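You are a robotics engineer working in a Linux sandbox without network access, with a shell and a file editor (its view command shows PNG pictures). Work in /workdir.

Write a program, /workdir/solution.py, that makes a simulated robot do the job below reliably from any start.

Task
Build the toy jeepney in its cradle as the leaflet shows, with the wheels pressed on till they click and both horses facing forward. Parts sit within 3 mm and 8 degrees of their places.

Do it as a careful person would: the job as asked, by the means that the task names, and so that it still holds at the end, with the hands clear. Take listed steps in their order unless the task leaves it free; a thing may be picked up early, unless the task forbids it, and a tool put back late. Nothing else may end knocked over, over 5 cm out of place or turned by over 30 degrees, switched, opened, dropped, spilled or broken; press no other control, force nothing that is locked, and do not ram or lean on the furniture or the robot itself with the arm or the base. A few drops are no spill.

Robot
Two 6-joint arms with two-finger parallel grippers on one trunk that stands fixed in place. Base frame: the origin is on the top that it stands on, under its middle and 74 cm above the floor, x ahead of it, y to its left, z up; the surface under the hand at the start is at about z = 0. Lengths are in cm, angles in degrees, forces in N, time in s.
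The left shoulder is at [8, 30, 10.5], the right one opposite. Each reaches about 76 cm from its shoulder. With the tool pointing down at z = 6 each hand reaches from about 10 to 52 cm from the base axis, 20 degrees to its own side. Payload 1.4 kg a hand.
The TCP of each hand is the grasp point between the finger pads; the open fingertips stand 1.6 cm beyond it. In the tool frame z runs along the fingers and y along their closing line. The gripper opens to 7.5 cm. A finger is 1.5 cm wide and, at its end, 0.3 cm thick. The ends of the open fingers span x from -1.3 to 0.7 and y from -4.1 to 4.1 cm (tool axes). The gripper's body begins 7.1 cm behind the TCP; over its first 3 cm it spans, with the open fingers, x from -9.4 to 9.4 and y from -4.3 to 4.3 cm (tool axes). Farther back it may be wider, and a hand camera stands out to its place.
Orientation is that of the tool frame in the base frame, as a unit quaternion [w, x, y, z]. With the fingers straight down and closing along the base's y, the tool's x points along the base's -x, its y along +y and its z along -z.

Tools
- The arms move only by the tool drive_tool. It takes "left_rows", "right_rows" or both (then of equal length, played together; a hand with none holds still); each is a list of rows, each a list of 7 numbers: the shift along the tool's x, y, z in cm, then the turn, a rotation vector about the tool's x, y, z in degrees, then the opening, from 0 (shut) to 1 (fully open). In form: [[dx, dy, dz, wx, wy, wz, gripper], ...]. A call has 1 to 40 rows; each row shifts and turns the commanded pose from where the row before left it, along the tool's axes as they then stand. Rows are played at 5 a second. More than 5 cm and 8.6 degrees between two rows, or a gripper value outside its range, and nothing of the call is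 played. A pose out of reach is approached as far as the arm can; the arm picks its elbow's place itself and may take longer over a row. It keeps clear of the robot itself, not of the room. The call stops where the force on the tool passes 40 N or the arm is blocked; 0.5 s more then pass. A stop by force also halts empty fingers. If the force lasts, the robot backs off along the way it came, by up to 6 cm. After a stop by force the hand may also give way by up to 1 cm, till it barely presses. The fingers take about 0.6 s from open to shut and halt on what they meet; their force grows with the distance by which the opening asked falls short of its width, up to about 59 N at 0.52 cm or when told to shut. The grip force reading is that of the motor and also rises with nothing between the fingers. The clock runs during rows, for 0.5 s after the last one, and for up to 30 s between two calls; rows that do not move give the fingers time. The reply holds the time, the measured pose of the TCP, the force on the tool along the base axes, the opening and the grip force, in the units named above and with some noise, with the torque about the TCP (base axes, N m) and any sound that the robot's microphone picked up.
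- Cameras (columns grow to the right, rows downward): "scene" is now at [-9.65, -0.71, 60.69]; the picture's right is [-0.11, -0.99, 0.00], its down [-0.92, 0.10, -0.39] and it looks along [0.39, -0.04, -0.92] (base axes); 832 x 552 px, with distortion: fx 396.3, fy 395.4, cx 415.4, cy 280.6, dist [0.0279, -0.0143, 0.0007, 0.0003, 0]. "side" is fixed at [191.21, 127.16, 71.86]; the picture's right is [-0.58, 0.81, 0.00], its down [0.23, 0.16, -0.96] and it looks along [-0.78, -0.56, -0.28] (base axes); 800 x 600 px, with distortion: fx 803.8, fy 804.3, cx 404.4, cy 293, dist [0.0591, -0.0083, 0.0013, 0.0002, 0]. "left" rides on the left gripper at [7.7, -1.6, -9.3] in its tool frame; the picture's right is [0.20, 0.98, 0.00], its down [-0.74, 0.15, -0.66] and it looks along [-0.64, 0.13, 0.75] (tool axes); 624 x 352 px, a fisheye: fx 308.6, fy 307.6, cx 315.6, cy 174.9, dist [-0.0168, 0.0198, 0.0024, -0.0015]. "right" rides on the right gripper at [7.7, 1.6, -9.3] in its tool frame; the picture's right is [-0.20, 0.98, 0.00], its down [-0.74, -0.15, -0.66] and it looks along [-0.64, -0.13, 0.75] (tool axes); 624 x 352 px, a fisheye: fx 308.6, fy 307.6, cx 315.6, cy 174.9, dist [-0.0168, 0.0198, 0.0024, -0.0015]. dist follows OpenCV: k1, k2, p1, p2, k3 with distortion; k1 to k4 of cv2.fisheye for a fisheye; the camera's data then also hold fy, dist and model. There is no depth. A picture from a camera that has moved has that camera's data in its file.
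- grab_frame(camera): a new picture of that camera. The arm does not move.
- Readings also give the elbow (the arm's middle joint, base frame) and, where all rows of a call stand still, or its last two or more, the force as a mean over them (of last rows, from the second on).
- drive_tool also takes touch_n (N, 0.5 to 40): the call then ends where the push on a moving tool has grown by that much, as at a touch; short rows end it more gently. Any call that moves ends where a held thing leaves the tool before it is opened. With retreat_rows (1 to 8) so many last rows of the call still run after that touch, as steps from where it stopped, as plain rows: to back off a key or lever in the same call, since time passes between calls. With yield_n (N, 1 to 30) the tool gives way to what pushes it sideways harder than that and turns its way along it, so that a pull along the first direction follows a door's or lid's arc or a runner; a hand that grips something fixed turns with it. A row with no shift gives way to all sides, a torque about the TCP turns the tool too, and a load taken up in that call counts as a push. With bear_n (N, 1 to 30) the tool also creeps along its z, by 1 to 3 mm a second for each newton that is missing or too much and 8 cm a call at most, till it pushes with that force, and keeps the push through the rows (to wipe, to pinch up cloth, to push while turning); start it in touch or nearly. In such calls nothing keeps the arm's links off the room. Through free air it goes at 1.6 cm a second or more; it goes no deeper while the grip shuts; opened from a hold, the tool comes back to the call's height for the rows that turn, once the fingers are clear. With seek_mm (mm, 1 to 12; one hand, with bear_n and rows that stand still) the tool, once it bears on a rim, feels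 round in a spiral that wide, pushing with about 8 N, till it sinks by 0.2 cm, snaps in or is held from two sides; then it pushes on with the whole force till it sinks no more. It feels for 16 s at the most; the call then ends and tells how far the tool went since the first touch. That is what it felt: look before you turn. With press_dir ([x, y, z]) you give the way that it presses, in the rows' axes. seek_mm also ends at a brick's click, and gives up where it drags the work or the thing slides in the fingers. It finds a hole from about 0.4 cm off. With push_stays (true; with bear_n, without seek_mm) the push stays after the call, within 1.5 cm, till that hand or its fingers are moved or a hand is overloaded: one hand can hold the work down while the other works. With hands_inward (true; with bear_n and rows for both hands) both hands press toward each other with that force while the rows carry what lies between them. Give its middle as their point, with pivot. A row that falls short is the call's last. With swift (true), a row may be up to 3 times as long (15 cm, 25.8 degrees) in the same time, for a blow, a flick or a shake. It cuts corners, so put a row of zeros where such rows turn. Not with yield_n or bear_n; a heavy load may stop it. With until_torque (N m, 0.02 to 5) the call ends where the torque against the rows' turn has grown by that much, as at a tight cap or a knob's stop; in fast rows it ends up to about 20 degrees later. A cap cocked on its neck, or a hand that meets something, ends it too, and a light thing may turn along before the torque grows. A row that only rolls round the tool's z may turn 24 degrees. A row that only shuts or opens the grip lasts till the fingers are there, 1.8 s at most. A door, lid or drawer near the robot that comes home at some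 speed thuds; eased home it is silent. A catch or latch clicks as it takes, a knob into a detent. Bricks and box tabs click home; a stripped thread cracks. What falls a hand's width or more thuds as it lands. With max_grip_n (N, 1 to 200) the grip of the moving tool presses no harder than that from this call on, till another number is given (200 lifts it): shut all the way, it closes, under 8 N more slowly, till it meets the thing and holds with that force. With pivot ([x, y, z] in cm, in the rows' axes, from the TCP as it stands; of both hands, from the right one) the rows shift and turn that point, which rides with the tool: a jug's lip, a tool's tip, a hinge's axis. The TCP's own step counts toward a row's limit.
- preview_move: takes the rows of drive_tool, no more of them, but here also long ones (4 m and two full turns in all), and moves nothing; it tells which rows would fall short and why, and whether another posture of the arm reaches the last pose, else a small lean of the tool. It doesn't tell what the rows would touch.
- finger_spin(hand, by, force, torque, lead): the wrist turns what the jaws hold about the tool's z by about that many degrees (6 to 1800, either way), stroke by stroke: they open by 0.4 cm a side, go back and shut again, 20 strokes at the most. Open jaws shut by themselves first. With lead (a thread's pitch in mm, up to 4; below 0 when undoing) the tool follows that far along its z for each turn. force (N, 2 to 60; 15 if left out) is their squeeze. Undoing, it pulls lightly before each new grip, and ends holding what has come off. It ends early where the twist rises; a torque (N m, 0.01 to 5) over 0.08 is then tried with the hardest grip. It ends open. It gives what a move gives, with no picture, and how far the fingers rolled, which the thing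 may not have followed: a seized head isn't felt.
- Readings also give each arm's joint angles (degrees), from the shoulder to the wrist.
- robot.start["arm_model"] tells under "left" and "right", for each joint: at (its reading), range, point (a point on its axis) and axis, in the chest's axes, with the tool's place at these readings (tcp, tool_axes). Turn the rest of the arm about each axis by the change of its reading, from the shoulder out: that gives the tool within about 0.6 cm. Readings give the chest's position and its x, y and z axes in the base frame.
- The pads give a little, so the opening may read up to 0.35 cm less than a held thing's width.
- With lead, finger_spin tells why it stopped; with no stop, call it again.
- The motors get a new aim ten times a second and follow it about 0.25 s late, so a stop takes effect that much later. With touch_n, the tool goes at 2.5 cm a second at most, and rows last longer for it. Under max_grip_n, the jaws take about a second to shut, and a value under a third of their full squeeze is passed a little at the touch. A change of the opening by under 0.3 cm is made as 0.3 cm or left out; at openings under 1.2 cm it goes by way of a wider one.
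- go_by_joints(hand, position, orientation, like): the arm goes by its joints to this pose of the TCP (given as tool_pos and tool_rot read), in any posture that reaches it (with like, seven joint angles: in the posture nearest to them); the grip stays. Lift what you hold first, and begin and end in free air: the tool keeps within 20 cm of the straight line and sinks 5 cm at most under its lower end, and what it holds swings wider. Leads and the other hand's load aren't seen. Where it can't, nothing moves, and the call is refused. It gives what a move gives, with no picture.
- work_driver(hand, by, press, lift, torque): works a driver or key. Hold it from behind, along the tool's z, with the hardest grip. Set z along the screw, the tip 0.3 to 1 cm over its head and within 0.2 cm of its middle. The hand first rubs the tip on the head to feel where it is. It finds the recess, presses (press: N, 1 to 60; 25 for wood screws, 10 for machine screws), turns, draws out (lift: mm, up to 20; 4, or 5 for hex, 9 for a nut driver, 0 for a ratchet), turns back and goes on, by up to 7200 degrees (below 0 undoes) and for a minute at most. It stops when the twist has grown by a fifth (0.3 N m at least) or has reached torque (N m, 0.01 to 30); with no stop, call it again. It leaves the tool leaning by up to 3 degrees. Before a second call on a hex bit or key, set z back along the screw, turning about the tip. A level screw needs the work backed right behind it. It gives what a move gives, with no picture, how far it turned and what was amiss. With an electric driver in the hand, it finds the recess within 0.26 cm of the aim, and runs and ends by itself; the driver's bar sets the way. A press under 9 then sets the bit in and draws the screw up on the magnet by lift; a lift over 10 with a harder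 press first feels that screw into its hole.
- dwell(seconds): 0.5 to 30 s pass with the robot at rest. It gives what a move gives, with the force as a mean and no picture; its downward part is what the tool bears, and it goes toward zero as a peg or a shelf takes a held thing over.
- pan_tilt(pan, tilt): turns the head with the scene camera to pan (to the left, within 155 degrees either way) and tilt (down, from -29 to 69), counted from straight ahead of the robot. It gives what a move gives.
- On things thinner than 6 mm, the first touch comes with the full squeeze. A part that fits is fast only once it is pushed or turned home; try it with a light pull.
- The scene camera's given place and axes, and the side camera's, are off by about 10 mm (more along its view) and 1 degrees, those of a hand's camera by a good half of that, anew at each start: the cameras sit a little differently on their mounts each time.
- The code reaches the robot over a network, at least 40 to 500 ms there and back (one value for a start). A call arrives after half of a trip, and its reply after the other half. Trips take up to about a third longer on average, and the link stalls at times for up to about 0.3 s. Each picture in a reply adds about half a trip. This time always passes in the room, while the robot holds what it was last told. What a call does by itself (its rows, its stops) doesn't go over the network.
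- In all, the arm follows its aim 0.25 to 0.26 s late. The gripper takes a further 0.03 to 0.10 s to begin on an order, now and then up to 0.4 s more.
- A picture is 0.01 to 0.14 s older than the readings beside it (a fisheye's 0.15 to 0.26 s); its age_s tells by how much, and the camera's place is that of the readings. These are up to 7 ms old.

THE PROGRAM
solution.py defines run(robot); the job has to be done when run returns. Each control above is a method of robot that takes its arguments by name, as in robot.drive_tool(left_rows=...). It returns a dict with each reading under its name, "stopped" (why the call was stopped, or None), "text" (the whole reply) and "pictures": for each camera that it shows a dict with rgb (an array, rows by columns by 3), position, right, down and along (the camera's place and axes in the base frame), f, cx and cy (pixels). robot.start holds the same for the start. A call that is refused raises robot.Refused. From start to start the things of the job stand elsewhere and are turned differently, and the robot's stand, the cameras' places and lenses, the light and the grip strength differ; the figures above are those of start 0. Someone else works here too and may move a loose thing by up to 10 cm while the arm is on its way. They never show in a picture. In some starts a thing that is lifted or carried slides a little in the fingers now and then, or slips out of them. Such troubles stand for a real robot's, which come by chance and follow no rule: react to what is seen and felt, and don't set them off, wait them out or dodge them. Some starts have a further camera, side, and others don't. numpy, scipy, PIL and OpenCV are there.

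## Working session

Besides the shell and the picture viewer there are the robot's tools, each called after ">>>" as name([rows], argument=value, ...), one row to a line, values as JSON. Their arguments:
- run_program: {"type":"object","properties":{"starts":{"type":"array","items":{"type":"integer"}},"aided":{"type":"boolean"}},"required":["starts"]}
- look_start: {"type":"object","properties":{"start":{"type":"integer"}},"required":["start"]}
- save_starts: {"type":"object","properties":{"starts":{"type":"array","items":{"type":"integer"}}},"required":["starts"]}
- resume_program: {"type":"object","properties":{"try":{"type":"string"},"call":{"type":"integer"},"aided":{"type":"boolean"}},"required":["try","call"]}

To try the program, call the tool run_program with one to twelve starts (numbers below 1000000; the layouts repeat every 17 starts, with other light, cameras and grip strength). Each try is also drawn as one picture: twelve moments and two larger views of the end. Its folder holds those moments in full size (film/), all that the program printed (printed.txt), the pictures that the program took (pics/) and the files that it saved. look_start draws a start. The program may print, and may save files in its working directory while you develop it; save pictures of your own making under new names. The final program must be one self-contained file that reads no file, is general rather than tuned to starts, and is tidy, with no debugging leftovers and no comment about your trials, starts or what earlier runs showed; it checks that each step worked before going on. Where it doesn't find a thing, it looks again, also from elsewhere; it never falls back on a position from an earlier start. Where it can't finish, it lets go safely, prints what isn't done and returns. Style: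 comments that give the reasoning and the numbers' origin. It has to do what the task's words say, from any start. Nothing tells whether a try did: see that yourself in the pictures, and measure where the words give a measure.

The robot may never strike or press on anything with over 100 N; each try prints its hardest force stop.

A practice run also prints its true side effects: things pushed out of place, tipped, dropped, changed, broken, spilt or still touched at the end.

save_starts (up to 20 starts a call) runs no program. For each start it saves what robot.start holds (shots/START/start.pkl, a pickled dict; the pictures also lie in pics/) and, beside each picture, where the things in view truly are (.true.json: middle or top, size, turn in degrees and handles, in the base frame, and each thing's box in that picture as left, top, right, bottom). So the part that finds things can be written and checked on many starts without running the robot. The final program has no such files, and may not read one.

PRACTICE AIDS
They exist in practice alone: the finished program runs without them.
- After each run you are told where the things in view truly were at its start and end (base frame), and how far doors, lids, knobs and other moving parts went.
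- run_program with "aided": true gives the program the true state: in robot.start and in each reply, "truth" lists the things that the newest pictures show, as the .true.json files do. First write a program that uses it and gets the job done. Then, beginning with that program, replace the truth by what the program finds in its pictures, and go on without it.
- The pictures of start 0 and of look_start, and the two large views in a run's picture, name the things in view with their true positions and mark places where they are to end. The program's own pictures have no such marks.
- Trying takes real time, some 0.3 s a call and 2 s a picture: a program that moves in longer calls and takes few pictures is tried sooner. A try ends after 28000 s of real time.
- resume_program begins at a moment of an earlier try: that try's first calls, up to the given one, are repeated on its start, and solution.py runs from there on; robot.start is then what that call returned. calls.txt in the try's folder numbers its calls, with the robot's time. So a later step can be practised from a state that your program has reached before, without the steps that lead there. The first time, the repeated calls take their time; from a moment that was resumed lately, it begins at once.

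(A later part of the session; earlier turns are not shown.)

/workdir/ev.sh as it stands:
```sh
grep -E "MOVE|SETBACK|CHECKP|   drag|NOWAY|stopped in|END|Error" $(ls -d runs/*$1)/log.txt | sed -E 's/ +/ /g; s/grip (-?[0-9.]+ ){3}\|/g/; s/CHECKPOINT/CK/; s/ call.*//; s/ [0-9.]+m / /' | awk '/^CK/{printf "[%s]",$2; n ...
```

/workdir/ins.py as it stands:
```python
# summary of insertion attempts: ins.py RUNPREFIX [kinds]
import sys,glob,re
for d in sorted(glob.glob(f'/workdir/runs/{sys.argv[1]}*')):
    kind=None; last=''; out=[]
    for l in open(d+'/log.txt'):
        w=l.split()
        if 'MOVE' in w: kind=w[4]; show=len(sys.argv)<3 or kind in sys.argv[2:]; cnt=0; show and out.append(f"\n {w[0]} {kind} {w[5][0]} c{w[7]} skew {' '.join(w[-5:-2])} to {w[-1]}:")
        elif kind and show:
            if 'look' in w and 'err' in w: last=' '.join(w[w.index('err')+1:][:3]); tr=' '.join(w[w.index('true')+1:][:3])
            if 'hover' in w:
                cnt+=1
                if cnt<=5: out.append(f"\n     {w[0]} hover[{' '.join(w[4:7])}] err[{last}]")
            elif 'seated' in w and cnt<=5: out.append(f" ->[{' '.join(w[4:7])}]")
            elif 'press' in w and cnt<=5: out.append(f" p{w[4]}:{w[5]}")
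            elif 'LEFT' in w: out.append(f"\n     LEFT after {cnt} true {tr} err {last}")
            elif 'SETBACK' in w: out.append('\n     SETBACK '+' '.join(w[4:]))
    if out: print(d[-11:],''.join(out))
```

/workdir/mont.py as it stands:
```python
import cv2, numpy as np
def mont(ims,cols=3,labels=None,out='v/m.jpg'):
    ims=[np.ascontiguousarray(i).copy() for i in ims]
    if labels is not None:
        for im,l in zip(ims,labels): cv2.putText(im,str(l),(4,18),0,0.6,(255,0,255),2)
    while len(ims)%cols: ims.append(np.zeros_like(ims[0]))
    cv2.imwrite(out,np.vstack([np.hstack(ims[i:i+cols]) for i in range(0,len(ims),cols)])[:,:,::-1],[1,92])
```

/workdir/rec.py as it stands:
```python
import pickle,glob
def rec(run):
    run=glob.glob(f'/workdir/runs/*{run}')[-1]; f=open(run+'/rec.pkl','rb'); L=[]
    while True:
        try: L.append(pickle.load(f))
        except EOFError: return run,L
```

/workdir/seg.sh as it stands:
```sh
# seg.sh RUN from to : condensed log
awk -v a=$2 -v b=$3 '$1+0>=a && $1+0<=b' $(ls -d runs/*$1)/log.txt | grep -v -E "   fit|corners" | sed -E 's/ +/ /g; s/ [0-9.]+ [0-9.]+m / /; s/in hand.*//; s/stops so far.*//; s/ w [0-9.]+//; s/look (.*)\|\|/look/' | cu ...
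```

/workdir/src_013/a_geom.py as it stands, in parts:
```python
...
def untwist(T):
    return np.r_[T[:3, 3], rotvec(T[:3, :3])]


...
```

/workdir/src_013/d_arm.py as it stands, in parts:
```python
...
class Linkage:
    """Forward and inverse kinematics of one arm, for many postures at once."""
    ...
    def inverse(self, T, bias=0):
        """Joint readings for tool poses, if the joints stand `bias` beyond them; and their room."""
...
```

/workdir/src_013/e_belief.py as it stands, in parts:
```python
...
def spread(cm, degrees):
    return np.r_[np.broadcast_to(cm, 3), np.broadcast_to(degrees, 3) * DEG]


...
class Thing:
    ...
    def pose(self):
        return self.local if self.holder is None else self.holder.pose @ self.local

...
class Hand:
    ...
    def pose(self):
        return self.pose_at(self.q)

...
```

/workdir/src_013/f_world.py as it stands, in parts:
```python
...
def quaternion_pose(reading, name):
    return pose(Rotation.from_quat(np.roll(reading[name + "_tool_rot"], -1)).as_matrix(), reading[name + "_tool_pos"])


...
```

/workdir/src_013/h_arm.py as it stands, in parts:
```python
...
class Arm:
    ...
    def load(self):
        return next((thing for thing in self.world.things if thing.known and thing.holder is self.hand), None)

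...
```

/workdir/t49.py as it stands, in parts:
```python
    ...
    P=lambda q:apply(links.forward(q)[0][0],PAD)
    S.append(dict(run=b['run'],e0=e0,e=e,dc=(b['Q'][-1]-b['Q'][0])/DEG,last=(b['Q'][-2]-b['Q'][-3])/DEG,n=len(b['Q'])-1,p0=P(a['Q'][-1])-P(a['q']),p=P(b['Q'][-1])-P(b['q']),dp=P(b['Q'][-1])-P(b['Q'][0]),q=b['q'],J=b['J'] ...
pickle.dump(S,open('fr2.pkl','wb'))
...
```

```bash
cd /workdir; export OMP_NUM_THREADS=1; sed -i "s/b\['Q'\]\[-3\]/b['Q'][max(0,len(b['Q'])-3)]/" t49.py; python t49.py 2>&1 | tail -30
```

```text
012_start17 17 15 small: lag 0.38 change 0.11 step 0.19 medium: lag 0.35 change 0.18 mean [-0.11 -0.14  0.06]
012_start18 30 36 small: lag 0.19 change 0.13 step 0.21 medium: lag 0.22 change 0.21 mean [-0.02 -0.08 -0.05]
012_start19 24 34 small: lag 0.27 change 0.20 step 0.30 medium: lag 0.42 change 0.43 mean [-0.05 -0.04  0.06]
012_start20 34 18 small: lag 0.21 change 0.15 step 0.24 medium: lag 0.29 change 0.24 mean [-0.01  0.01  0.01]
012_start21 19 15 small: lag 0.21 change 0.13 step 0.22 medium: lag 0.28 change 0.18 mean [ 0.1  -0.03 -0.09]
012_start22 30 31 small: lag 0.27 change 0.24 step 0.27 medium: lag 0.26 change 0.26 mean [ 0.03  0.1  -0.03]
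012_start25 14 19 small: lag 0.24 change 0.13 step 0.23 medium: lag 0.32 change 0.22 mean [ 0.16 -0.06 -0.07]
012_start26 21 21 small: lag 0.21 change 0.20 step 0.27 medium: lag 0.24 change 0.27 mean [0.07 0.04 0.03]
012_start30 19 23 small: lag 0.25 change 0.20 step 0.35 medium: lag 0.29 change 0.30 mean [ 0.05  0.07 -0.02]
012_start31 50 14 small: lag 0.29 change 0.16 step 0.26 medium: lag 0.21 change 0.23 mean [-0.04  0.02  0.15]
012_start33 72 11 small: lag 0.49 change 0.16 step 0.26 medium: lag 0.35 change 0.23 mean [ 0.1  -0.18  0.29]
012_start37 7 15 small: lag 0.15 change 0.13 step 0.32 medium: lag 0.40 change 0.21 mean [ 0.09 -0.07  0.  ]
013_start34 0 1 small: lag 0.00 change 0.00 step 0.00 medium: lag 0.11 change 0.20 mean [ 0.02 -0.1   0.01]
013_start35 53 61 small: lag 0.19 change 0.14 step 0.24 medium: lag 0.22 change 0.22 mean [ 0.01  0.06 -0.04]
013_start36 74 59 small: lag 0.23 change 0.16 step 0.27 medium: lag 0.27 change 0.25 mean [ 0.05  0.06 -0.04]
013_start38 31 33 small: lag 0.55 change 0.17 step 0.27 medium: lag 0.65 change 0.21 mean [-0.31 -0.19  0.01]
013_start39 72 52 small: lag 0.40 change 0.16 step 0.24 medium: lag 0.39 change 0.19 mean [-0.14 -0.18 -0.11]
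013_start41 16 29 small: lag 0.15 change 0.09 step 0.20 medium: lag 0.21 change 0.19 mean [ 0.06 -0.06 -0.09]
013_start42 72 54 small: lag 0.24 change 0.15 step 0.28 medium: lag 0.29 change 0.23 mean [ 0.03 -0.05 -0.1 ]
013_start43 53 62 small: lag 0.23 change 0.13 step 0.24 medium: lag 0.24 change 0.19 mean [ 0.12 -0.04 -0.01]
013_start47 13 16 small: lag 0.19 change 0.13 step 0.19 medium: lag 0.23 change 0.23 mean [0.1  0.05 0.01]
013_start48 45 42 small: lag 0.22 change 0.15 step 0.23 medium: lag 0.22 change 0.19 mean [ 0.04  0.07 -0.04]
013_start50 55 13 small: lag 0.34 change 0.24 step 0.30 medium: lag 0.24 change 0.27 mean [-0.07 -0.11  0.09]
013_start54 164 14 small: lag 0.28 change 0.18 step 0.25 medium: lag 0.24 change 0.25 mean [ 0.02 -0.17 -0.01]
Traceback (most recent call last):
  File "/workdir/t49.py", line 28, in <module>
    import matplotlib; matplotlib.use('Agg'); import matplotlib.pyplot as plt
    ^^^^^^^^^^^^^^^^^
ModuleNotFoundError: No module named 'matplotlib'
```

```bash
cd /workdir; export OMP_NUM_THREADS=1; cat > plot.py <<'E'
import numpy as np,cv2
def scatter(x,y,lim,title,c=None,size=260):
    im=np.full((size,size,3),255,np.uint8); x0,x1,y0,y1=lim
    X=lambda v:int((v-x0)/(x1-x0)*size); Y=lambda v:int(size-(v-y0)/(y1-y0)*size)
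    cv2.line(im,(X(0),0),(X(0),size),(200,200,200)); cv2.line(im,(0,Y(0)),(size,Y(0)),(200,200,200))
    for i,(a,b) in enumerate(zip(x,y)):
        if x0<a<x1 and y0<b<y1: cv2.circle(im,(X(a),Y(b)),1,(0,0,0) if c is None else c[i],-1)
    cv2.putText(im,title,(2,12),0,.4,(0,0,200)); cv2.rectangle(im,(0,0),(size-1,size-1),(0,0,0)); return im
E
cat > t50.py <<'E'
from load import *
from plot import scatter
S=pickle.load(open('fr2.pkl','rb'))
rows=[[],[],[]]
for j in range(6):
    dc=np.array([s['dc'][j] for s in S]); e=np.array([s['e'][j] for s in S]); e0=np.array([s['e0'][j] for s in S])
    rows[0].append(scatter(dc,dc+e0-e,[-2,2,-2,2],f'{j} dq vs dc +-2')); rows[1].append(scatter(dc,e,[-6,6,-1.5,1.5],'e+-1.5 vs dc+-6')); rows[2].append(scatter(e0,e,[-1.5,1.5,-1.5,1.5],'e vs e0'))
cv2.imwrite('v/m.jpg',np.vstack([np.hstack(r) for r in rows]))
E
python t50.py
```

```text
(no output)
```

View /workdir/v/m.jpg

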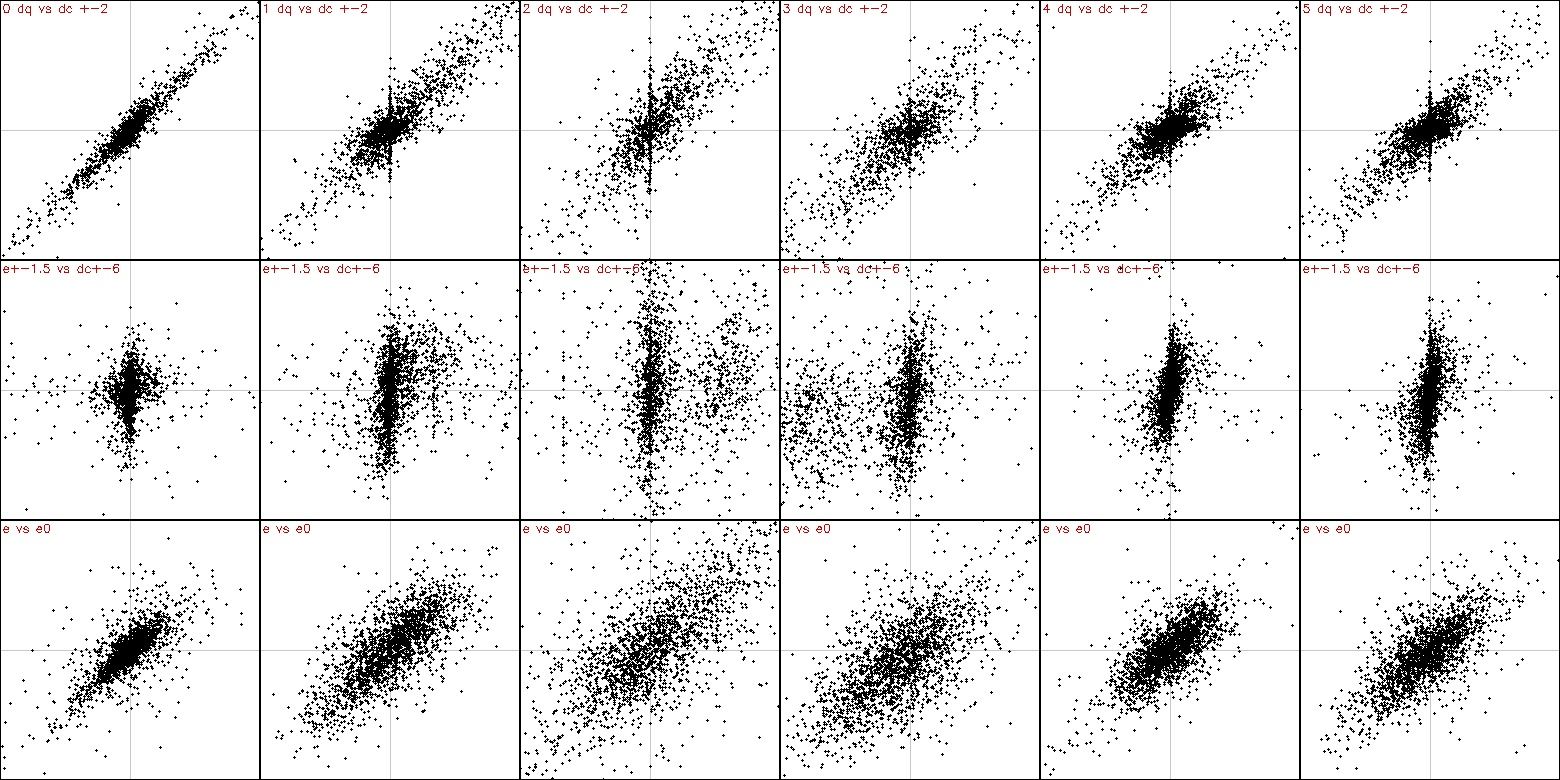

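```bash
cd /workdir; export OMP_NUM_THREADS=1; cat > t51.py <<'E'
from load import *
from rec import rec
run,L=rec('013_start36'); st=L[0][2]; links=Linkage(st['arm_model']['left'])
print(L[4][2].keys())
for n in list(range(3,18,2))+list(range(90,118)):
    k,a,r=L[n]
    if k=='drive_tool': print(n,r['clock'],r['left_joint angles'],links.inverse(quaternion_pose(r,'left'))[0][0]/DEG,r['left_tool_pos'],r['left_tool_rot'])
mount=None; D=[]
for n in range(1,len(L)):
    k,a,r=L[n]
    if k=='grab_frame' and 'left' in r['pictures'] and L[n-1][0]=='drive_tool':
        p=r['pictures']['left']; C=pose(Rotation.from_matrix(np.c_[p['right'],p['down'],p['along']]).as_matrix(),p['position']); M=inv(quaternion_pose(L[n-1][2],'left'))@C
        if mount is None: mount=M
        D.append(untwist(M@inv(mount))/spread(1,1))
D=np.array(D); print(D.std(0),np.abs(D).max(0))
E
python t51.py
```

```text
dict_keys(['stopped', 'text', 'taken', 'truth', 'pictures'])
3 7.0 [-77.8, -18.5, 0.0, 84.6, 80.0, 99.8, -94.7] [ 77.76 -18.45  84.54  80.02   9.85  94.75] [4.66, 57.67, 32.04] [-0.063, 0.116, 0.946, 0.295]
5 9.3 [-55.7, -18.0, 0.0, 83.9, 80.1, 100.0, -94.6] [ 55.55 -17.92  83.93  80.15  10.19  94.46] [15.23, 56.3, 32.16] [-0.007, 0.293, 0.907, 0.302]
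7 11.7 [-33.7, -18.4, 0.0, 84.7, 79.9, 99.9, -94.7] [ 33.63 -18.42  84.64  79.84   9.98  94.65] [24.33, 50.85, 32.02] [0.052, 0.462, 0.834, 0.298]
9 14.0 [-11.6, -18.4, 0.0, 84.1, 80.2, 100.1, -94.6] [ 11.55 -18.36  84.06  80.31  10.05  94.58] [30.71, 42.43, 32.23] [0.108, 0.612, 0.73, 0.283]
11 16.3 [11.2, -17.9, 0.0, 83.9, 80.2, 100.5, -94.0] [-11.28 -17.88  84.    80.06  10.63  93.96] [33.81, 31.99, 32.15] [0.159, 0.741, 0.6, 0.258]
13 18.6 [32.3, -18.7, 0.0, 85.4, 79.3, 100.1, -94.6] [-32.29 -18.63  85.35  79.4   10.12  94.44] [32.53, 21.81, 31.81] [0.205, 0.84, 0.45, 0.222]
15 20.9 [54.2, -18.6, 0.0, 84.6, 79.9, 100.1, -94.9] [-54.3  -18.68  84.67  79.87  10.2   94.79] [27.48, 12.57, 32.14] [0.245, 0.911, 0.279, 0.181]
17 23.2 [72.3, -18.1, 0.0, 84.2, 79.8, 100.0, -94.9] [-72.4  -18.13  84.23  79.82  10.04  94.89] [21.04, 6.49, 32.15] [0.27, 0.944, 0.131, 0.139]
90 219.1 [12.2, 47.8, 0.0, 56.8, 62.7, 82.3, 57.6] [-12.13  47.82  56.73  62.68  -7.68 -57.58] [53.3, 13.79, 4.55] [0.053, -0.376, 0.917, -0.118]
92 221.7 [12.1, 47.8, 0.0, 58.2, 61.4, 81.7, 57.6] [-12.03  47.94  57.97  61.54  -8.4  -57.55] [53.2, 13.69, 3.98] [0.048, -0.376, 0.917, -0.122]
94 224.3 [12.1, 47.6, 0.0, 59.2, 60.2, 81.4, 58.1] [-12.09  47.74  58.89  60.42  -8.65 -58.03] [53.27, 13.53, 3.78] [0.049, -0.379, 0.916, -0.126]
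95 225.6 [12.2, 47.5, 0.0, 59.8, 60.1, 81.3, 58.1] [-12.2   47.51  59.79  60.08  -8.73 -58.13] [53.02, 13.46, 3.56] [0.046, -0.379, 0.916, -0.125]
96 226.8 [12.1, 47.7, 0.0, 58.1, 61.0, 81.3, 57.8] [-12.09  47.79  57.89  61.21  -8.71 -57.83] [53.35, 13.51, 4.19] [0.05, -0.377, 0.916, -0.127]
97 228.9 [12.8, 46.4, 0.0, 61.7, 58.8, 81.5, 58.1] [-12.81  46.5   61.58  58.82  -8.49 -58.12] [52.72, 13.06, 3.56] [0.05, -0.374, 0.918, -0.126]
98 230.4 [13.0, 46.5, 0.0, 61.0, 59.6, 81.5, 58.3] [-13.04  46.54  60.98  59.6   -8.5  -58.22] [52.6, 12.88, 3.78] [0.048, -0.373, 0.918, -0.125]
99 231.6 [13.0, 46.6, 0.0, 60.9, 59.5, 81.8, 58.3] [-12.98  46.75  60.68  59.65  -8.18 -58.24] [52.73, 12.99, 3.72] [0.05, -0.374, 0.918, -0.123]
100 233.1 [12.4, 47.3, 0.0, 59.3, 60.4, 81.7, 57.9] [-12.39  47.29  59.41  60.28  -8.33 -57.82] [53.09, 13.41, 3.87] [0.051, -0.375, 0.917, -0.124]
101 234.3 [12.2, 47.8, 0.0, 58.6, 60.9, 81.5, 57.8] [-12.18  47.71  58.65  60.83  -8.48 -57.83] [53.19, 13.53, 3.88] [0.049, -0.377, 0.917, -0.124]
103 236.8 [12.2, 48.3, 0.0, 57.8, 61.6, 81.0, 56.7] [-12.16  48.25  57.88  61.54  -9.02 -56.74] [53.07, 13.46, 3.81] [0.044, -0.368, 0.92, -0.125]
104 238.6 [12.9, 47.4, 0.0, 60.1, 60.2, 81.4, 56.9] [-12.84  47.29  60.28  60.07  -8.66 -56.97] [52.6, 13.06, 3.47] [0.045, -0.365, 0.922, -0.123]
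105 240.1 [13.0, 46.8, 0.0, 61.0, 59.6, 81.4, 57.0] [-12.96  46.84  61.01  59.53  -8.61 -57.01] [52.53, 12.98, 3.51] [0.047, -0.364, 0.922, -0.124]
106 241.4 [12.9, 46.9, 0.0, 61.3, 59.1, 81.8, 57.0] [-12.97  46.92  61.23  59.15  -8.12 -57.07] [52.62, 13.09, 3.31] [0.05, -0.365, 0.922, -0.121]
107 242.9 [12.5, 47.2, 0.0, 60.3, 59.7, 81.7, 56.7] [-12.5   47.32  60.12  59.85  -8.32 -56.67] [52.87, 13.41, 3.5] [0.05, -0.365, 0.921, -0.122]
108 244.3 [12.2, 48.3, 0.0, 57.0, 62.3, 81.3, 56.7] [-12.23  48.15  57.17  62.12  -8.72 -56.79] [53.15, 13.47, 4.18] [0.047, -0.368, 0.92, -0.124]
110 246.8 [12.2, 48.3, 0.0, 57.3, 62.1, 80.8, 56.5] [-12.2   48.25  57.31  62.06  -9.14 -56.53] [53.07, 13.41, 4.07] [0.044, -0.366, 0.921, -0.126]
111 248.7 [12.7, 47.4, 0.0, 59.4, 60.9, 80.9, 56.8] [-12.71  47.37  59.45  60.92  -9.02 -56.77] [52.61, 13.08, 3.81] [0.043, -0.364, 0.922, -0.125]
112 250.1 [12.8, 47.0, 0.0, 60.0, 60.7, 80.9, 57.0] [-12.83  47.03  59.9   60.7   -9.08 -57.05] [52.52, 12.97, 3.89] [0.043, -0.365, 0.921, -0.126]
113 251.4 [12.7, 46.9, 0.0, 60.5, 60.0, 81.2, 57.0] [-12.7   46.91  60.47  60.05  -8.82 -56.91] [52.6, 13.14, 3.71] [0.046, -0.365, 0.921, -0.125]
114 252.9 [12.2, 47.3, 0.0, 59.2, 60.8, 81.1, 56.6] [-12.17  47.35  59.21  60.78  -8.93 -56.61] [52.92, 13.52, 3.93] [0.047, -0.367, 0.921, -0.126]
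115 254.1 [12.2, 48.3, 0.0, 58.1, 60.9, 81.1, 56.6] [-12.2   48.31  58.03  61.    -8.92 -56.65] [53.21, 13.43, 3.7] [0.047, -0.367, 0.921, -0.126]
117 256.6 [12.2, 48.5, 0.0, 57.9, 61.2, 80.9, 56.6] [-12.16  48.42  58.    61.09  -9.07 -56.65] [53.17, 13.43, 3.63] [0.045, -0.367, 0.92, -0.126]
[0.04 0.05 0.02 0.06 0.05 0.04] [0.14 0.23 0.07 0.19 0.15 0.14]
```

```bash
cd /workdir; export OMP_NUM_THREADS=1; cat > t52.py <<'E'
from load import *
from rec import rec
from scipy.optimize import least_squares
import collections
D=pickle.load(open('fr.pkl','rb'))
st=pickle.load(open('shots/0/start.pkl','rb')); links=Linkage(st['arm_model']['left'])
# drift between reply and picture
byrun=collections.defaultdict(list)
for d in D: byrun[d['run']].append(d)
for r,Ds in byrun.items():
    run,L=rec(r); p=L[0][2]['pictures']['left']
    cam=lambda p:pose(Rotation.from_matrix(np.c_[p['right'],p['down'],p['along']]).as_matrix(),p['position'])
    M=[inv(quaternion_pose(L[d['n']][2],'left'))@cam(L[d['n']+1][2]['pictures']['left']) for d in Ds if d['n']+1<len(L) and L[d['n']+1][0]=='grab_frame' and 'left' in L[d['n']+1][2]['pictures']]
    m0=inv(quaternion_pose(L[0][2],'left'))@cam(p)
    for d in Ds:
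        n=d['n']+1
        if n<len(L) and L[n][0]=='grab_frame' and 'left' in L[n][2]['pictures']: d['qp']=links.inverse(cam(L[n][2]['pictures']['left'])@inv(m0))[0][0]
    print(r,np.mean([untwist(m@inv(m0))/spread(1,1) for m in M],0),np.std([untwist(m@inv(m0))/spread(1,1) for m in M],0)) if r[:3]=='013' else 0
print({k:v for k,v in p.items() if k!='rgb'})
pickle.dump(D,open('fr.pkl','wb'))
E
python t52.py
```

```text
013_start34 [-0.02 -0.06 -0.03  0.03 -0.01 -0.07] [0.04 0.06 0.02 0.09 0.07 0.06]
013_start35 [ 0.01  0.03 -0.02  0.08  0.11  0.03] [0.04 0.03 0.02 0.06 0.06 0.06]
013_start36 [-0.03  0.   -0.01 -0.02 -0.03 -0.05] [0.04 0.05 0.02 0.06 0.05 0.04]
013_start38 [ 0.01  0.   -0.01 -0.05  0.08 -0.08] [0.04 0.03 0.02 0.06 0.05 0.05]
013_start39 [-0.02  0.02 -0.   -0.08 -0.09 -0.03] [0.03 0.03 0.02 0.05 0.05 0.04]
013_start41 [ 0.04 -0.01  0.01  0.04  0.05 -0.05] [0.04 0.04 0.02 0.08 0.07 0.05]
013_start42 [-0.    0.02  0.01  0.02 -0.08 -0.02] [0.03 0.03 0.02 0.08 0.07 0.05]
013_start43 [ 0.01 -0.03 -0.    0.09 -0.03 -0.03] [0.03 0.03 0.02 0.06 0.06 0.05]
013_start47 [-0.06  0.   -0.02 -0.17 -0.01 -0.09] [0.05 0.05 0.03 0.09 0.1  0.06]
013_start48 [ 0.   -0.02 -0.02  0.08 -0.08 -0.07] [0.03 0.03 0.02 0.09 0.07 0.05]
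013_start50 [-0.02 -0.01 -0.04 -0.05 -0.07 -0.09] [0.04 0.03 0.02 0.06 0.07 0.05]
013_start54 [ 0.04  0.06  0.    0.04 -0.03  0.02] [0.02 0.02 0.02 0.05 0.05 0.04]
{'position': array([32.15, 28.1 , 21.57]), 'right': array([-0.21,  0.98, -0.  ]), 'down': array([0.73, 0.16, 0.66]), 'along': array([ 0.65,  0.13, -0.75]), 'f': 308.6, 'cx': 315.6, 'cy': 174.9, 'fy': 307.6, 'dist': array([-0.02,  0.02,  0.  , -0.  ]), 'model': 'fisheye', 'age_s': 0.202}
```

```bash
cd /workdir; export OMP_NUM_THREADS=1; cat > t53.py <<'E'
from load import *
import collections
from scipy.optimize import least_squares
D=pickle.load(open('fr.pkl','rb'))
st=pickle.load(open('shots/0/start.pkl','rb')); links=Linkage(st['arm_model']['left'])
contact={}
for run in {d['run'] for d in D}:
    contact[run]={int(w[0]) for l in open(f'runs/{run}/log.txt') for w in [l.split()] if len(w)>3 and w[3] in('seated','press','gripped')}
def play(d):
    y=None; out=[]
    for x in D:
        if y is None or x['n']<3: y=x['Q'][0]
        for q in x['Q']: y=np.clip(y,q-d,q+d)
        out.append(x['Q'][-1]-y)
    return np.array(out)
E=np.array([x['Q'][-1]-x['q'] for x in D]); ok=[]
for i in range(1,len(D)):
    a,b=D[i-1],D[i]; c=contact[a['run']]
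    if a['run']!=b['run'] or a['stop'] or b['stop'] or a['n'] in c or b['n'] in c or a['n']-1 in c or np.abs(E[i-1:i+1]).max()>2*DEG or abs(a['w']-b['w'])>.1: continue
    ok.append(i)
ok=np.array(ok); dE=E[ok]-E[ok-1]
dp=np.array([np.linalg.norm((D[i]['J']@(D[i]['Q'][-1]-D[i]['Q'][0]))[:3]) for i in ok]); n=np.array([len(D[i]['Q'])-1 for i in ok])
near=dp<3
print('raw',dE[near].std(0)/DEG)
for d in (.03,.06,.1,.15,.2,.3,.4):
    P=play(d*DEG); dP=P[ok]-P[ok-1]; print(d,(dE-dP)[near].std(0)/DEG,'coef',(dE*dP)[near].sum(0)/(dP*dP)[near].sum(0))
P=play(np.array([.03,.15,.15,.15,.15,.15])*DEG); res=dE-(P[ok]-P[ok-1])
J=np.array([D[i]['J'] for i in ok]); R=np.array([D[i]['R'] for i in ok])
for nm,x in(('raw',dE),('res',res)):
    c=np.einsum('nij,nj->ni',J,x); w=np.einsum('nij,nj->ni',R,c[:,:3])
    for lo,hi in((0,.1),(.1,.2),(.2,.35),(.35,.7),(.7,1.5),(1.5,4),(4,100)):
        m=(dp>=lo)&(dp<hi); print(nm,lo,hi,m.sum(),'tool',c[m,:3].std(0),'world',w[m].std(0),'rot',c[m,3:].std(0)/DEG)
print(np.corrcoef(np.c_[w,c[:,3:]][near].T))
# autocorrelation
idx={i:k for k,i in enumerate(ok)}; A=np.array([(w[k],w[idx[i+1]]) for k,i in enumerate(ok) if i+1 in idx and near[k] and near[idx[i+1]]])
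print('lag-1 corr',[np.corrcoef(A[:,0,j],A[:,1,j])[0,1].round(2) for j in range(3)])
E
python t53.py
```

```text
raw [0.13 0.27 0.46 0.4  0.22 0.22]
0.03 [0.13 0.26 0.46 0.39 0.21 0.21] coef [0.17 2.74 0.59 5.16 3.24 3.34]
0.06 [0.14 0.25 0.46 0.38 0.2  0.2 ] coef [0.1  1.48 0.32 2.7  1.91 1.9 ]
0.1 [0.15 0.25 0.47 0.37 0.19 0.19] coef [0.06 0.95 0.2  1.72 1.31 1.31]
0.15 [0.17 0.26 0.48 0.36 0.19 0.18] coef [0.04 0.69 0.14 1.2  0.97 1.03]
0.2 [0.19 0.26 0.5  0.36 0.19 0.18] coef [0.04 0.55 0.11 0.94 0.79 0.88]
0.3 [0.22 0.29 0.54 0.37 0.2  0.19] coef [0.02 0.4  0.08 0.67 0.6  0.69]
0.4 [0.25 0.32 0.58 0.39 0.23 0.2 ] coef [0.01 0.32 0.06 0.54 0.48 0.58]
raw 0 0.1 78 tool [0.09 0.06 0.07] world [0.07 0.06 0.09] rot [0.18 0.24 0.18]
raw 0.1 0.2 436 tool [0.09 0.07 0.09] world [0.07 0.06 0.11] rot [0.19 0.24 0.17]
raw 0.2 0.35 324 tool [0.11 0.1  0.1 ] world [0.09 0.06 0.13] rot [0.21 0.26 0.17]
raw 0.35 0.7 174 tool [0.12 0.11 0.11] world [0.1  0.08 0.15] rot [0.22 0.31 0.2 ]
raw 0.7 1.5 132 tool [0.15 0.12 0.13] world [0.12 0.11 0.16] rot [0.24 0.34 0.21]
raw 1.5 4 514 tool [0.15 0.13 0.13] world [0.12 0.1  0.17] rot [0.26 0.29 0.26]
raw 4 100 434 tool [0.21 0.23 0.17] world [0.2  0.19 0.22] rot [0.44 0.37 0.44]
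res 0 0.1 78 tool [0.09 0.06 0.07] world [0.07 0.06 0.09] rot [0.17 0.17 0.15]
res 0.1 0.2 436 tool [0.1  0.08 0.08] world [0.08 0.07 0.11] rot [0.16 0.2  0.14]
res 0.2 0.35 324 tool [0.13 0.11 0.09] world [0.1  0.07 0.14] rot [0.2  0.25 0.15]
res 0.35 0.7 174 tool [0.13 0.13 0.11] world [0.11 0.08 0.16] rot [0.22 0.27 0.17]
res 0.7 1.5 132 tool [0.14 0.12 0.09] world [0.12 0.11 0.12] rot [0.21 0.3  0.17]
res 1.5 4 514 tool [0.15 0.13 0.11] world [0.12 0.1  0.16] rot [0.24 0.27 0.2 ]
res 4 100 434 tool [0.2  0.22 0.17] world [0.2  0.19 0.2 ] rot [0.42 0.34 0.32]
[[ 1.   -0.11  0.52 -0.04 -0.52  0.03]
 [-0.11  1.   -0.19 -0.06  0.14 -0.17]
 [ 0.52 -0.19  1.    0.01 -0.48  0.11]
 [-0.04 -0.06  0.01  1.    0.01  0.02]
 [-0.52  0.14 -0.48  0.01  1.   -0.08]
 [ 0.03 -0.17  0.11  0.02 -0.08  1.  ]]
lag-1 corr [np.float64(-0.33), np.float64(-0.27), np.float64(-0.47)]
```

```bash
cd /workdir; python ins.py 013_start54 windscreen | head -14 | cut -c1-170; python ins.py 013_start50 windscreen bench | cut -c1-170;  python ins.py 013_start43 sign | cut -c1-170; python ins.py 013_start48 horse roof| cut -c1-170; python ins.py 013_start36 panel | head -20| cut -c1-170
```

```text
013_start54 
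 41 windscreen l c9.7 skew 0 0 to to board:
     60 hover[0.07 0.06 1.03] err[0.14 0.08 0.03] ->[-0.09 0.06 0.71] ->[-0.08 -0.03 0.61]
     67 hover[-0.01 -0.04 1.09] err[0.08 0.07 0.02] ->[-0.08 -0.04 0.71] ->[-0.08 -0.01 0.64]
     75 hover[-0.12 -0.02 1.15] err[0.13 0.11 -0.02] ->[-0.26 -0.03 0.70] ->[-0.27 -0.03 0.60]
     80 hover[0.16 0.04 1.02] err[0.13 0.05 -0.02] ->[0.02 0.08 0.68] ->[0.07 0.02 0.62]
     88 hover[0.03 0.10 1.08] err[0.16 0.19 0.00] ->[0.02 0.10 0.67] ->[0.01 0.10 0.58]
     SETBACK the windscreen does not go into its place
 112 windscreen l c8.4 skew 148 0 to to board:
     117 hover[0.05 0.01 1.13] err[0.19 0.13 -0.09] ->[-0.18 0.04 0.61] ->[-0.11 0.01 0.52]
     125 hover[0.04 0.04 1.17] err[0.16 0.13 -0.07] ->[0.02 -0.12 0.64] ->[0.02 -0.10 0.55]
     133 hover[-0.40 -0.02 0.88] err[0.19 0.17 -0.12] ->[-0.15 -0.01 0.66] ->[-0.15 -0.05 0.58]
     141 hover[0.35 -0.04 1.34] err[0.14 0.15 -0.08] ->[0.20 -0.02 0.63] ->[0.21 -0.01 0.58]
     147 hover[-0.02 0.22 1.14] err[0.25 0.19 -0.16] ->[-0.20 0.03 0.65] ->[-0.20 0.15 0.57]
013_start50 
 289 bench l c6.3 skew -16 0 3 to chassis:
     SETBACK the bench sits in the fingers otherwise than planned
 300 bench l c6.4 skew 179 -0 -17 to table:
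     LEFT after 0 true -25.7 7.9 1.1 err 0.08 0.01 0.07
 306 bench l c2.6 skew 0 0 0 to chassis:
     322 hover[-0.01 -0.03 1.10] err[-0.09 0.05 -0.40] ->[0.05 0.00 0.36] ->[0.06 0.01 0.29]
     328 hover[-0.06 0.03 1.07] err[-0.08 -0.10 -0.41] ->[-0.04 -0.01 0.99] ->[-0.06 -0.09 0.91]
     336 hover[0.22 0.09 0.93] err[-0.03 -0.05 -0.45] ->[0.25 0.00 0.51] ->[0.21 0.07 0.33] ->[0.22 0.08 0.24]
     342 hover[-0.13 -0.03 1.15] err[-0.05 -0.01 -0.51] ->[-0.08 0.05 0.89]
     349 hover[0.06 0.02 0.98] err[-0.03 -0.09 -0.59] ->[0.16 -0.11 0.46] ->[0.11 -0.10 0.26] ->[0.13 -0.09 0.20] ->[0.09 -0.14 0.20]
     LEFT after 5 true 5.7 -1.8 6.5 err 0.05 -0.08 -0.49
     LEFT after 5 true 5.7 -1.8 6.5 err 0.08 -0.08 -0.55
     SETBACK the bench is not where it was
 385 bench l c12.0 skew 8 0 6 to table:
     LEFT after 0 true 8.3 -17.1 1.1 err 0.67 0.39 -0.57
 404 bench l c1.7 skew 0 0 0 to chassis:
     422 hover[-0.06 -0.01 1.10] err[-0.00 -0.01 -0.50] ->[-0.10 0.08 0.92] ->[-0.05 -0.05 0.81]
     430 hover[-0.10 0.03 1.06] err[-0.05 -0.08 -0.46] ->[-0.03 -0.08 0.89]
     437 hover[0.46 0.13 1.22] err[-0.02 -0.07 -0.56] ->[0.49 0.13 0.90] ->[0.40 0.13 0.82]
     445 hover[-0.31 0.00 1.06] err[-0.02 -0.00 -0.49] ->[-0.24 -0.12 0.88]
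     452 hover[0.10 -0.02 1.00] err[-0.06 -0.10 -0.47] ->[0.06 -0.00 0.83] ->[0.00 -0.04 0.20] ->[0.02 -0.14 0.13] ->[0.02 -0.14 0.13]
     LEFT after 5 true 5.7 2.0 6.5 err -0.07 0.00 -0.56
 457 windscreen l c2.3 skew 0 0 0 to chassis:
     474 hover[0.04 -0.04 1.17] err[0.07 -0.14 0.20] ->[0.00 0.48 0.87] ->[0.02 0.43 0.85]
     482 hover[0.09 -0.08 1.07] err[0.11 -0.13 0.14] ->[-0.02 0.27 0.80] ->[-0.06 0.28 0.74]
     489 hover[-0.01 0.07 1.11] err[0.11 -0.16 0.11] ->[-0.03 0.20 0.75]
     496 hover[0.09 -0.41 0.89] err[0.06 -0.17 0.16] ->[0.03 -0.21 0.55] ->[0.01 -0.16 0.49]
     504 hover[0.10 0.07 1.02] err[0.12 -0.08 0.14] ->[0.04 0.02 0.52] ->[0.04 0.05 0.46]
     SETBACK the windscreen does not go into its place
 530 windscreen l c4.3 skew -117 -116 -16 to chassis:
     537 hover[-0.08 0.13 1.19] err[0.16 0.01 0.26] ->[-0.10 0.18 1.02]
     544 hover[0.02 0.11 1.14] err[0.28 0.02 0.23] ->[0.02 0.08 0.99]
     551 hover[0.00 0.11 1.08] err[0.26 0.03 0.21] ->[-0.23 0.09 0.69]
     558 hover[0.06 0.04 1.14] err[0.27 0.02 0.21] ->[-0.15 0.03 0.89]
     562 hover[0.07 0.10 1.13] err[0.15 0.01 0.18] ->[-0.16 0.10 0.63]
     LEFT after 6 true -4.3 -0.1 7.9 err -0.08 -0.00 -0.18
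     LEFT after 6 true -4.4 0.0 7.9 err -0.00 -0.11 -0.06
013_start43 
 339 sign l c1.3 skew 0 0 0 to roof:
     355 hover[0.06 0.01 1.05] err[-0.03 -0.16 0.03] ->[0.12 0.05 0.62] ->[0.12 -0.01 0.53]
     360 hover[0.03 -0.07 1.13] err[-0.05 -0.07 -0.02] ->[0.06 0.16 0.59] ->[0.13 0.08 0.53]
     366 hover[-0.01 0.14 1.07] err[-0.01 -0.08 -0.00] ->[0.13 0.18 0.60] ->[0.09 0.23 0.50]
     373 hover[0.07 -0.13 1.10] err[-0.05 -0.07 -0.06] ->[0.08 -0.04 0.57] ->[0.10 -0.09 0.50]
     381 hover[0.11 0.03 1.10] err[-0.08 -0.10 0.02] ->[0.23 -0.02 0.56] ->[0.20 -0.03 0.47]
     SETBACK the sign does not go into its place
 400 sign l c5.2 skew 116 117 -19 to roof:
     406 hover[-0.05 0.01 1.14] err[-0.07 0.02 -0.08] ->[0.02 -0.06 0.26] ->[0.01 -0.06 -0.02] ->[0.01 -0.06 -0.02]
     LEFT after 1 true -3.7 0.1 12.9 err -0.06 -0.02 0.03
 469 sign l c1.5 skew 0 0 0 to roof:
     484 hover[-0.07 -0.03 1.04] err[-0.08 -0.01 0.05] ->[0.07 -0.03 0.57] ->[0.07 -0.01 0.17] ->[0.02 0.03 0.05] ->[0.02 0.03 0.05]
     LEFT after 1 true -3.7 -0.0 12.9 err 0.02 0.03 0.10
     LEFT after 1 true -10.8 -1.5 10.0 err 0.11 -0.15 -0.08
     LEFT after 1 true -10.7 1.7 10.0 err 0.08 -0.18 -0.04
013_start48 
 264 roof r c2.0 skew 0 0 0 to chassis:
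     281 hover[-0.05 -0.05 1.03] err[-0.17 -0.03 -0.06] ->[-0.08 -0.06 0.37] ->[-0.12 -0.02 0.19] ->[-0.06 -0.07 0.12] ->[-0.03 -0.04 0.14]
     LEFT after 1 true 3.4 -0.0 12.2 err -0.06 -0.02 -0.18
     LEFT after 1 true 3.4 -0.0 12.2 err 0.05 -0.00 -0.15
     LEFT after 1 true 3.4 -0.0 12.2 err 0.07 -0.01 -0.13
     SETBACK the roof does not sit right
 292 roof l c0.4 skew 0 0 0 to chassis:
     305 hover[-0.03 -0.03 1.08] err[0.12 0.03 -0.13] ->[0.07 -0.05 0.38] ->[0.01 -0.05 0.18] ->[0.02 0.02 -0.00] ->[0.02 0.02 -0.00]
     LEFT after 1 true 3.2 0.1 11.9 err 0.10 -0.09 -0.06
     LEFT after 1 true 3.2 0.1 11.9 err 0.10 -0.05 -0.07
 335 horse l c4.8 skew -15 0 5 to bonnet:
     354 hover[0.06 -0.06 1.02] err[0.15 0.05 -0.14] ->[-0.08 -0.07 0.59] ->[-0.07 -0.03 0.52]
     360 hover[-0.00 -0.04 1.16] err[0.19 0.04 -0.14] ->[-0.12 0.08 0.55] ->[-0.12 -0.05 0.51]
     368 hover[-0.31 -0.03 1.11] err[0.21 0.08 -0.14] ->[-0.21 0.00 0.57] ->[-0.18 -0.05 0.50]
     374 hover[0.18 0.00 1.08] err[0.14 0.05 -0.19] ->[-0.04 0.08 0.61] ->[-0.06 -0.03 0.58]
     381 hover[-0.03 0.23 1.10] err[0.16 0.10 -0.17] ->[-0.18 0.15 0.58] ->[-0.11 0.21 0.48]
     LEFT after 8 true -10.6 -1.7 10.0 err -0.02 0.13 0.06
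     LEFT after 8 true -10.6 -1.7 10.0 err -0.01 0.14 0.05
 410 horse l c2.8 skew 8 0 -3 to bonnet:
     424 hover[0.02 0.04 1.15] err[0.08 0.10 -0.07] ->[-0.01 -0.11 0.37] ->[-0.03 0.00 0.07] ->[-0.03 0.05 0.05] ->[-0.03 0.05 0.05]
     LEFT after 1 true -10.7 1.6 10.0 err 0.03 0.04 0.03
     LEFT after 1 true -10.7 1.6 10.0 err 0.05 0.05 0.01
     LEFT after 1 true 3.3 -0.0 11.9 err -0.01 0.06 -0.22
     LEFT after 1 true 3.3 -0.0 11.9 err -0.02 0.00 -0.12
     LEFT after 1 true -3.8 -0.0 12.9 err -0.05 0.04 -0.02
     LEFT after 1 true -3.8 -0.0 12.9 err -0.04 0.06 -0.05
     LEFT after 1 true -3.8 -0.0 12.9 err -0.05 0.04 -0.06
013_start36 
 372 panel l c0.5 skew 0 0 0 to chassis:
     387 hover[0.55 -0.08 1.50] err[0.01 -0.10 -0.08] ->[0.61 -0.09 0.85] ->[0.70 0.02 0.71] ->[0.26 0.03 0.25] ->[0.24 -0.02 0.21]
     LEFT after 1 true 4.2 -3.5 7.9 err -0.04 -0.03 -0.00
 393 panel l c0.7 skew 0 0 0 to chassis:
     410 hover[0.41 -0.04 1.31] err[-0.14 -0.48 0.06] ->[0.47 -0.00 0.95] ->[0.62 0.10 0.72] ->[0.41 -0.03 0.62] ->[0.26 0.12 0.37] ->[0.13 0.78 -0.30]
     LEFT after 1 true 1.6 4.9 6.5 err 2.40 -1.28 1.21
     LEFT after 1 true 1.6 4.9 6.5 err 2.39 -1.24 1.21
     LEFT after 1 true 1.6 4.9 6.5 err 2.39 -1.24 1.21
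     SETBACK the panel does not sit right
 421 panel l c1.1 skew 0 0 0 to chassis:
     SETBACK the panel sits in the fingers otherwise than planned
 431 panel l c6.5 skew 177 -2 to to board:
     437 hover[0.02 0.08 1.10] err[3.57 0.07 0.12] ->[0.58 -0.04 0.48]
     441 hover[-0.04 0.06 1.09] err[3.99 0.11 -0.06] ->[-0.21 -0.05 0.56] ->[-0.24 0.01 0.43] ->[-0.27 -0.11 0.37]
     448 hover[-0.21 -0.07 1.06] err[3.77 0.03 -0.21] ->[-0.20 -0.05 0.69] ->[-0.13 0.05 0.58]
     454 hover[0.12 -0.01 1.03] err[3.80 0.06 -0.10] ->[0.16 0.11 0.59] ->[0.32 -0.01 0.38] ->[0.25 -0.03 0.32]
     462 hover[-0.04 0.15 1.05] err[4.03 0.06 -0.12] ->[-0.06 0.08 0.48] ->[-0.08 0.14 0.35]
     SETBACK the panel does not go into its place
 486 panel l c6.6 skew 170 -0 to to board:
```

```bash
cd /workdir; cat ov.py; grep -n -A22 "def board_slots" src/b_kit.py; ls runs/013_start54/o00[5-9]*; python ov.py 013_start54 58 66 87 131 x=2 c=150,60,330,220 cols=2
```

```text
# overlays of looks: ov.py run n1 n2 ... [x=scale] [c=x,y,w,h] [raw] [cols=3]
from load import *
a=sys.argv[2:]; o=dict(x.split('=') for x in a if '=' in x); run=glob.glob(f'/workdir/runs/*{sys.argv[1]}')[-1]; ims=[]; ns=[x for x in a if x.isdigit()]
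sc=float(o.get('x',1)); crop=eval(o['c']) if 'c' in o else None
for n in ns:
    im,lens,scene=pickle.load(open(f'{run}/o{int(n):04d}.pkl','rb')); lens.image=im
    ims.append(draw(None,Shot(None,None,None,lens),sc,crop,float(o.get('g',.75)),[] if 'raw' in a else [(Shape(s),T) for s,T in scene]))
mont(ims,int(o.get('cols',3)),ns)
31:def board_slots(side):
32-    """Kind, place and half opening of the slots in the parts board on that side of the chassis."""
33-    def slot(kind, x, y, degrees, z, half):
34-        return kind, flat(x, side * y, degrees * DEG, z), half
35-    hub_out = 0 if side > 0 else 180
36-    return [slot("wheel", -8.5, -4.0, hub_out, 3.0, (1.76, 0.84)), slot("wheel", 0, -4.0, hub_out, 3.0, (1.76, 0.84)),
37-            slot("panel", -4.0, 4.0, 0, BOARD_TOP, (7.66, 0.49)),
38-            slot("horse", 9.55, 4.8, 90 * side, BOARD_TOP, (0.48, 1.04)),
39-            slot("windscreen", 9.5, -3.0, 0, BOARD_TOP, (0.5, 3.2))]
40-
41-
42-def board_solids(side):
43-    solids = [box(-12.42, 12.42, -6.43, 6.43, 0, BOARD_TOP, WOOD)]
44-    for _, T, half in board_slots(side):
45-        solids += socket(*T[:2, 3], *half, WALL, BOARD_TOP, 1.52, WOOD, WOOD)
46-    return solids
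47-
48-
49-def bonnet_solids():
50-    solids = [box(-3.47, 3.57, -2.73, 2.73, 0, 3.31, RED), box(-3.63, -3.47, -1.49, 1.49, 0.53, 2.9, ANY)]
51-    for s in SIDES:
52-        solids += [box(-2.86, 2.71, s * 2.73, s * 5.59, 0.78, 1.02, YELLOW),
53-                   rod((s * 2.16, 2.2), 0.47, 0, -3.75, -3.47, CHROME)]
runs/013_start54/o0053.pkl
runs/013_start54/o0055.pkl
runs/013_start54/o0057.pkl
runs/013_start54/o0065.pkl
runs/013_start54/o0072.pkl
runs/013_start54/o0080.pkl
runs/013_start54/o0085.pkl
runs/013_start54/o0093.pklTraceback (most recent call last):
  File "/workdir/ov.py", line 6, in <module>
    im,lens,scene=pickle.load(open(f'{run}/o{int(n):04d}.pkl','rb')); lens.image=im
                              ~~~~^^^^^^^^^^^^^^^^^^^^^^^^^^^^^^^^^
FileNotFoundError: [Errno 2] No such file or directory: '/workdir/runs/013_start54/o0058.pkl'
```

View /workdir/v/m.jpg

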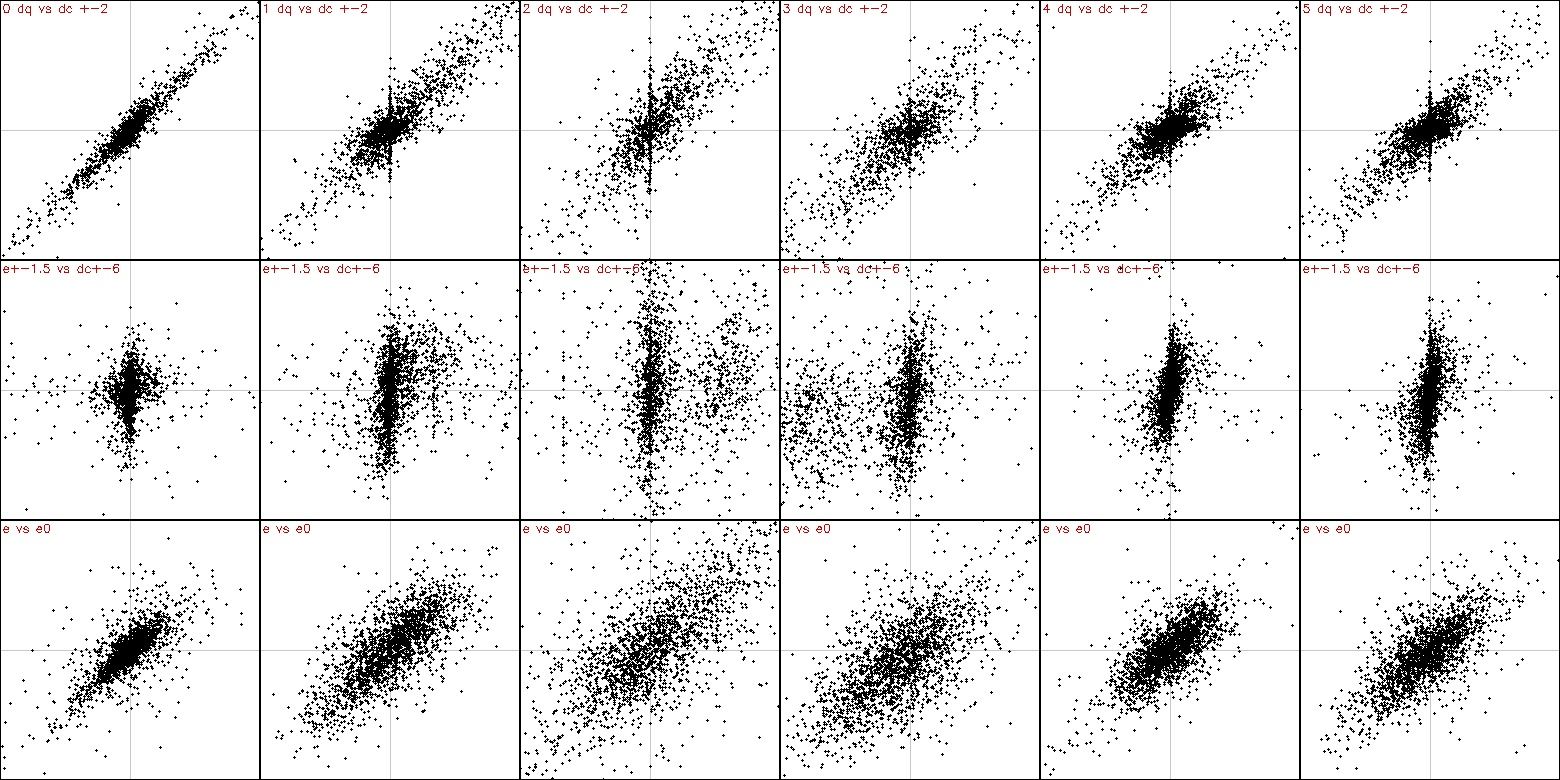

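```bash
cd /workdir; python ov.py 013_start54 57 65 x=2.2 c=120,40,360,230 cols=2; cp v/m.jpg v/a.jpg; python ov.py 013_start54 57 65 x=2.2 c=120,40,360,230 cols=2 raw; python -c "
import cv2,numpy as np
cv2.imwrite('v/m.jpg',np.vstack([cv2.imread('v/a.jpg'),cv2.imread('v/m.jpg')]))"
```

```text
(no output)
```

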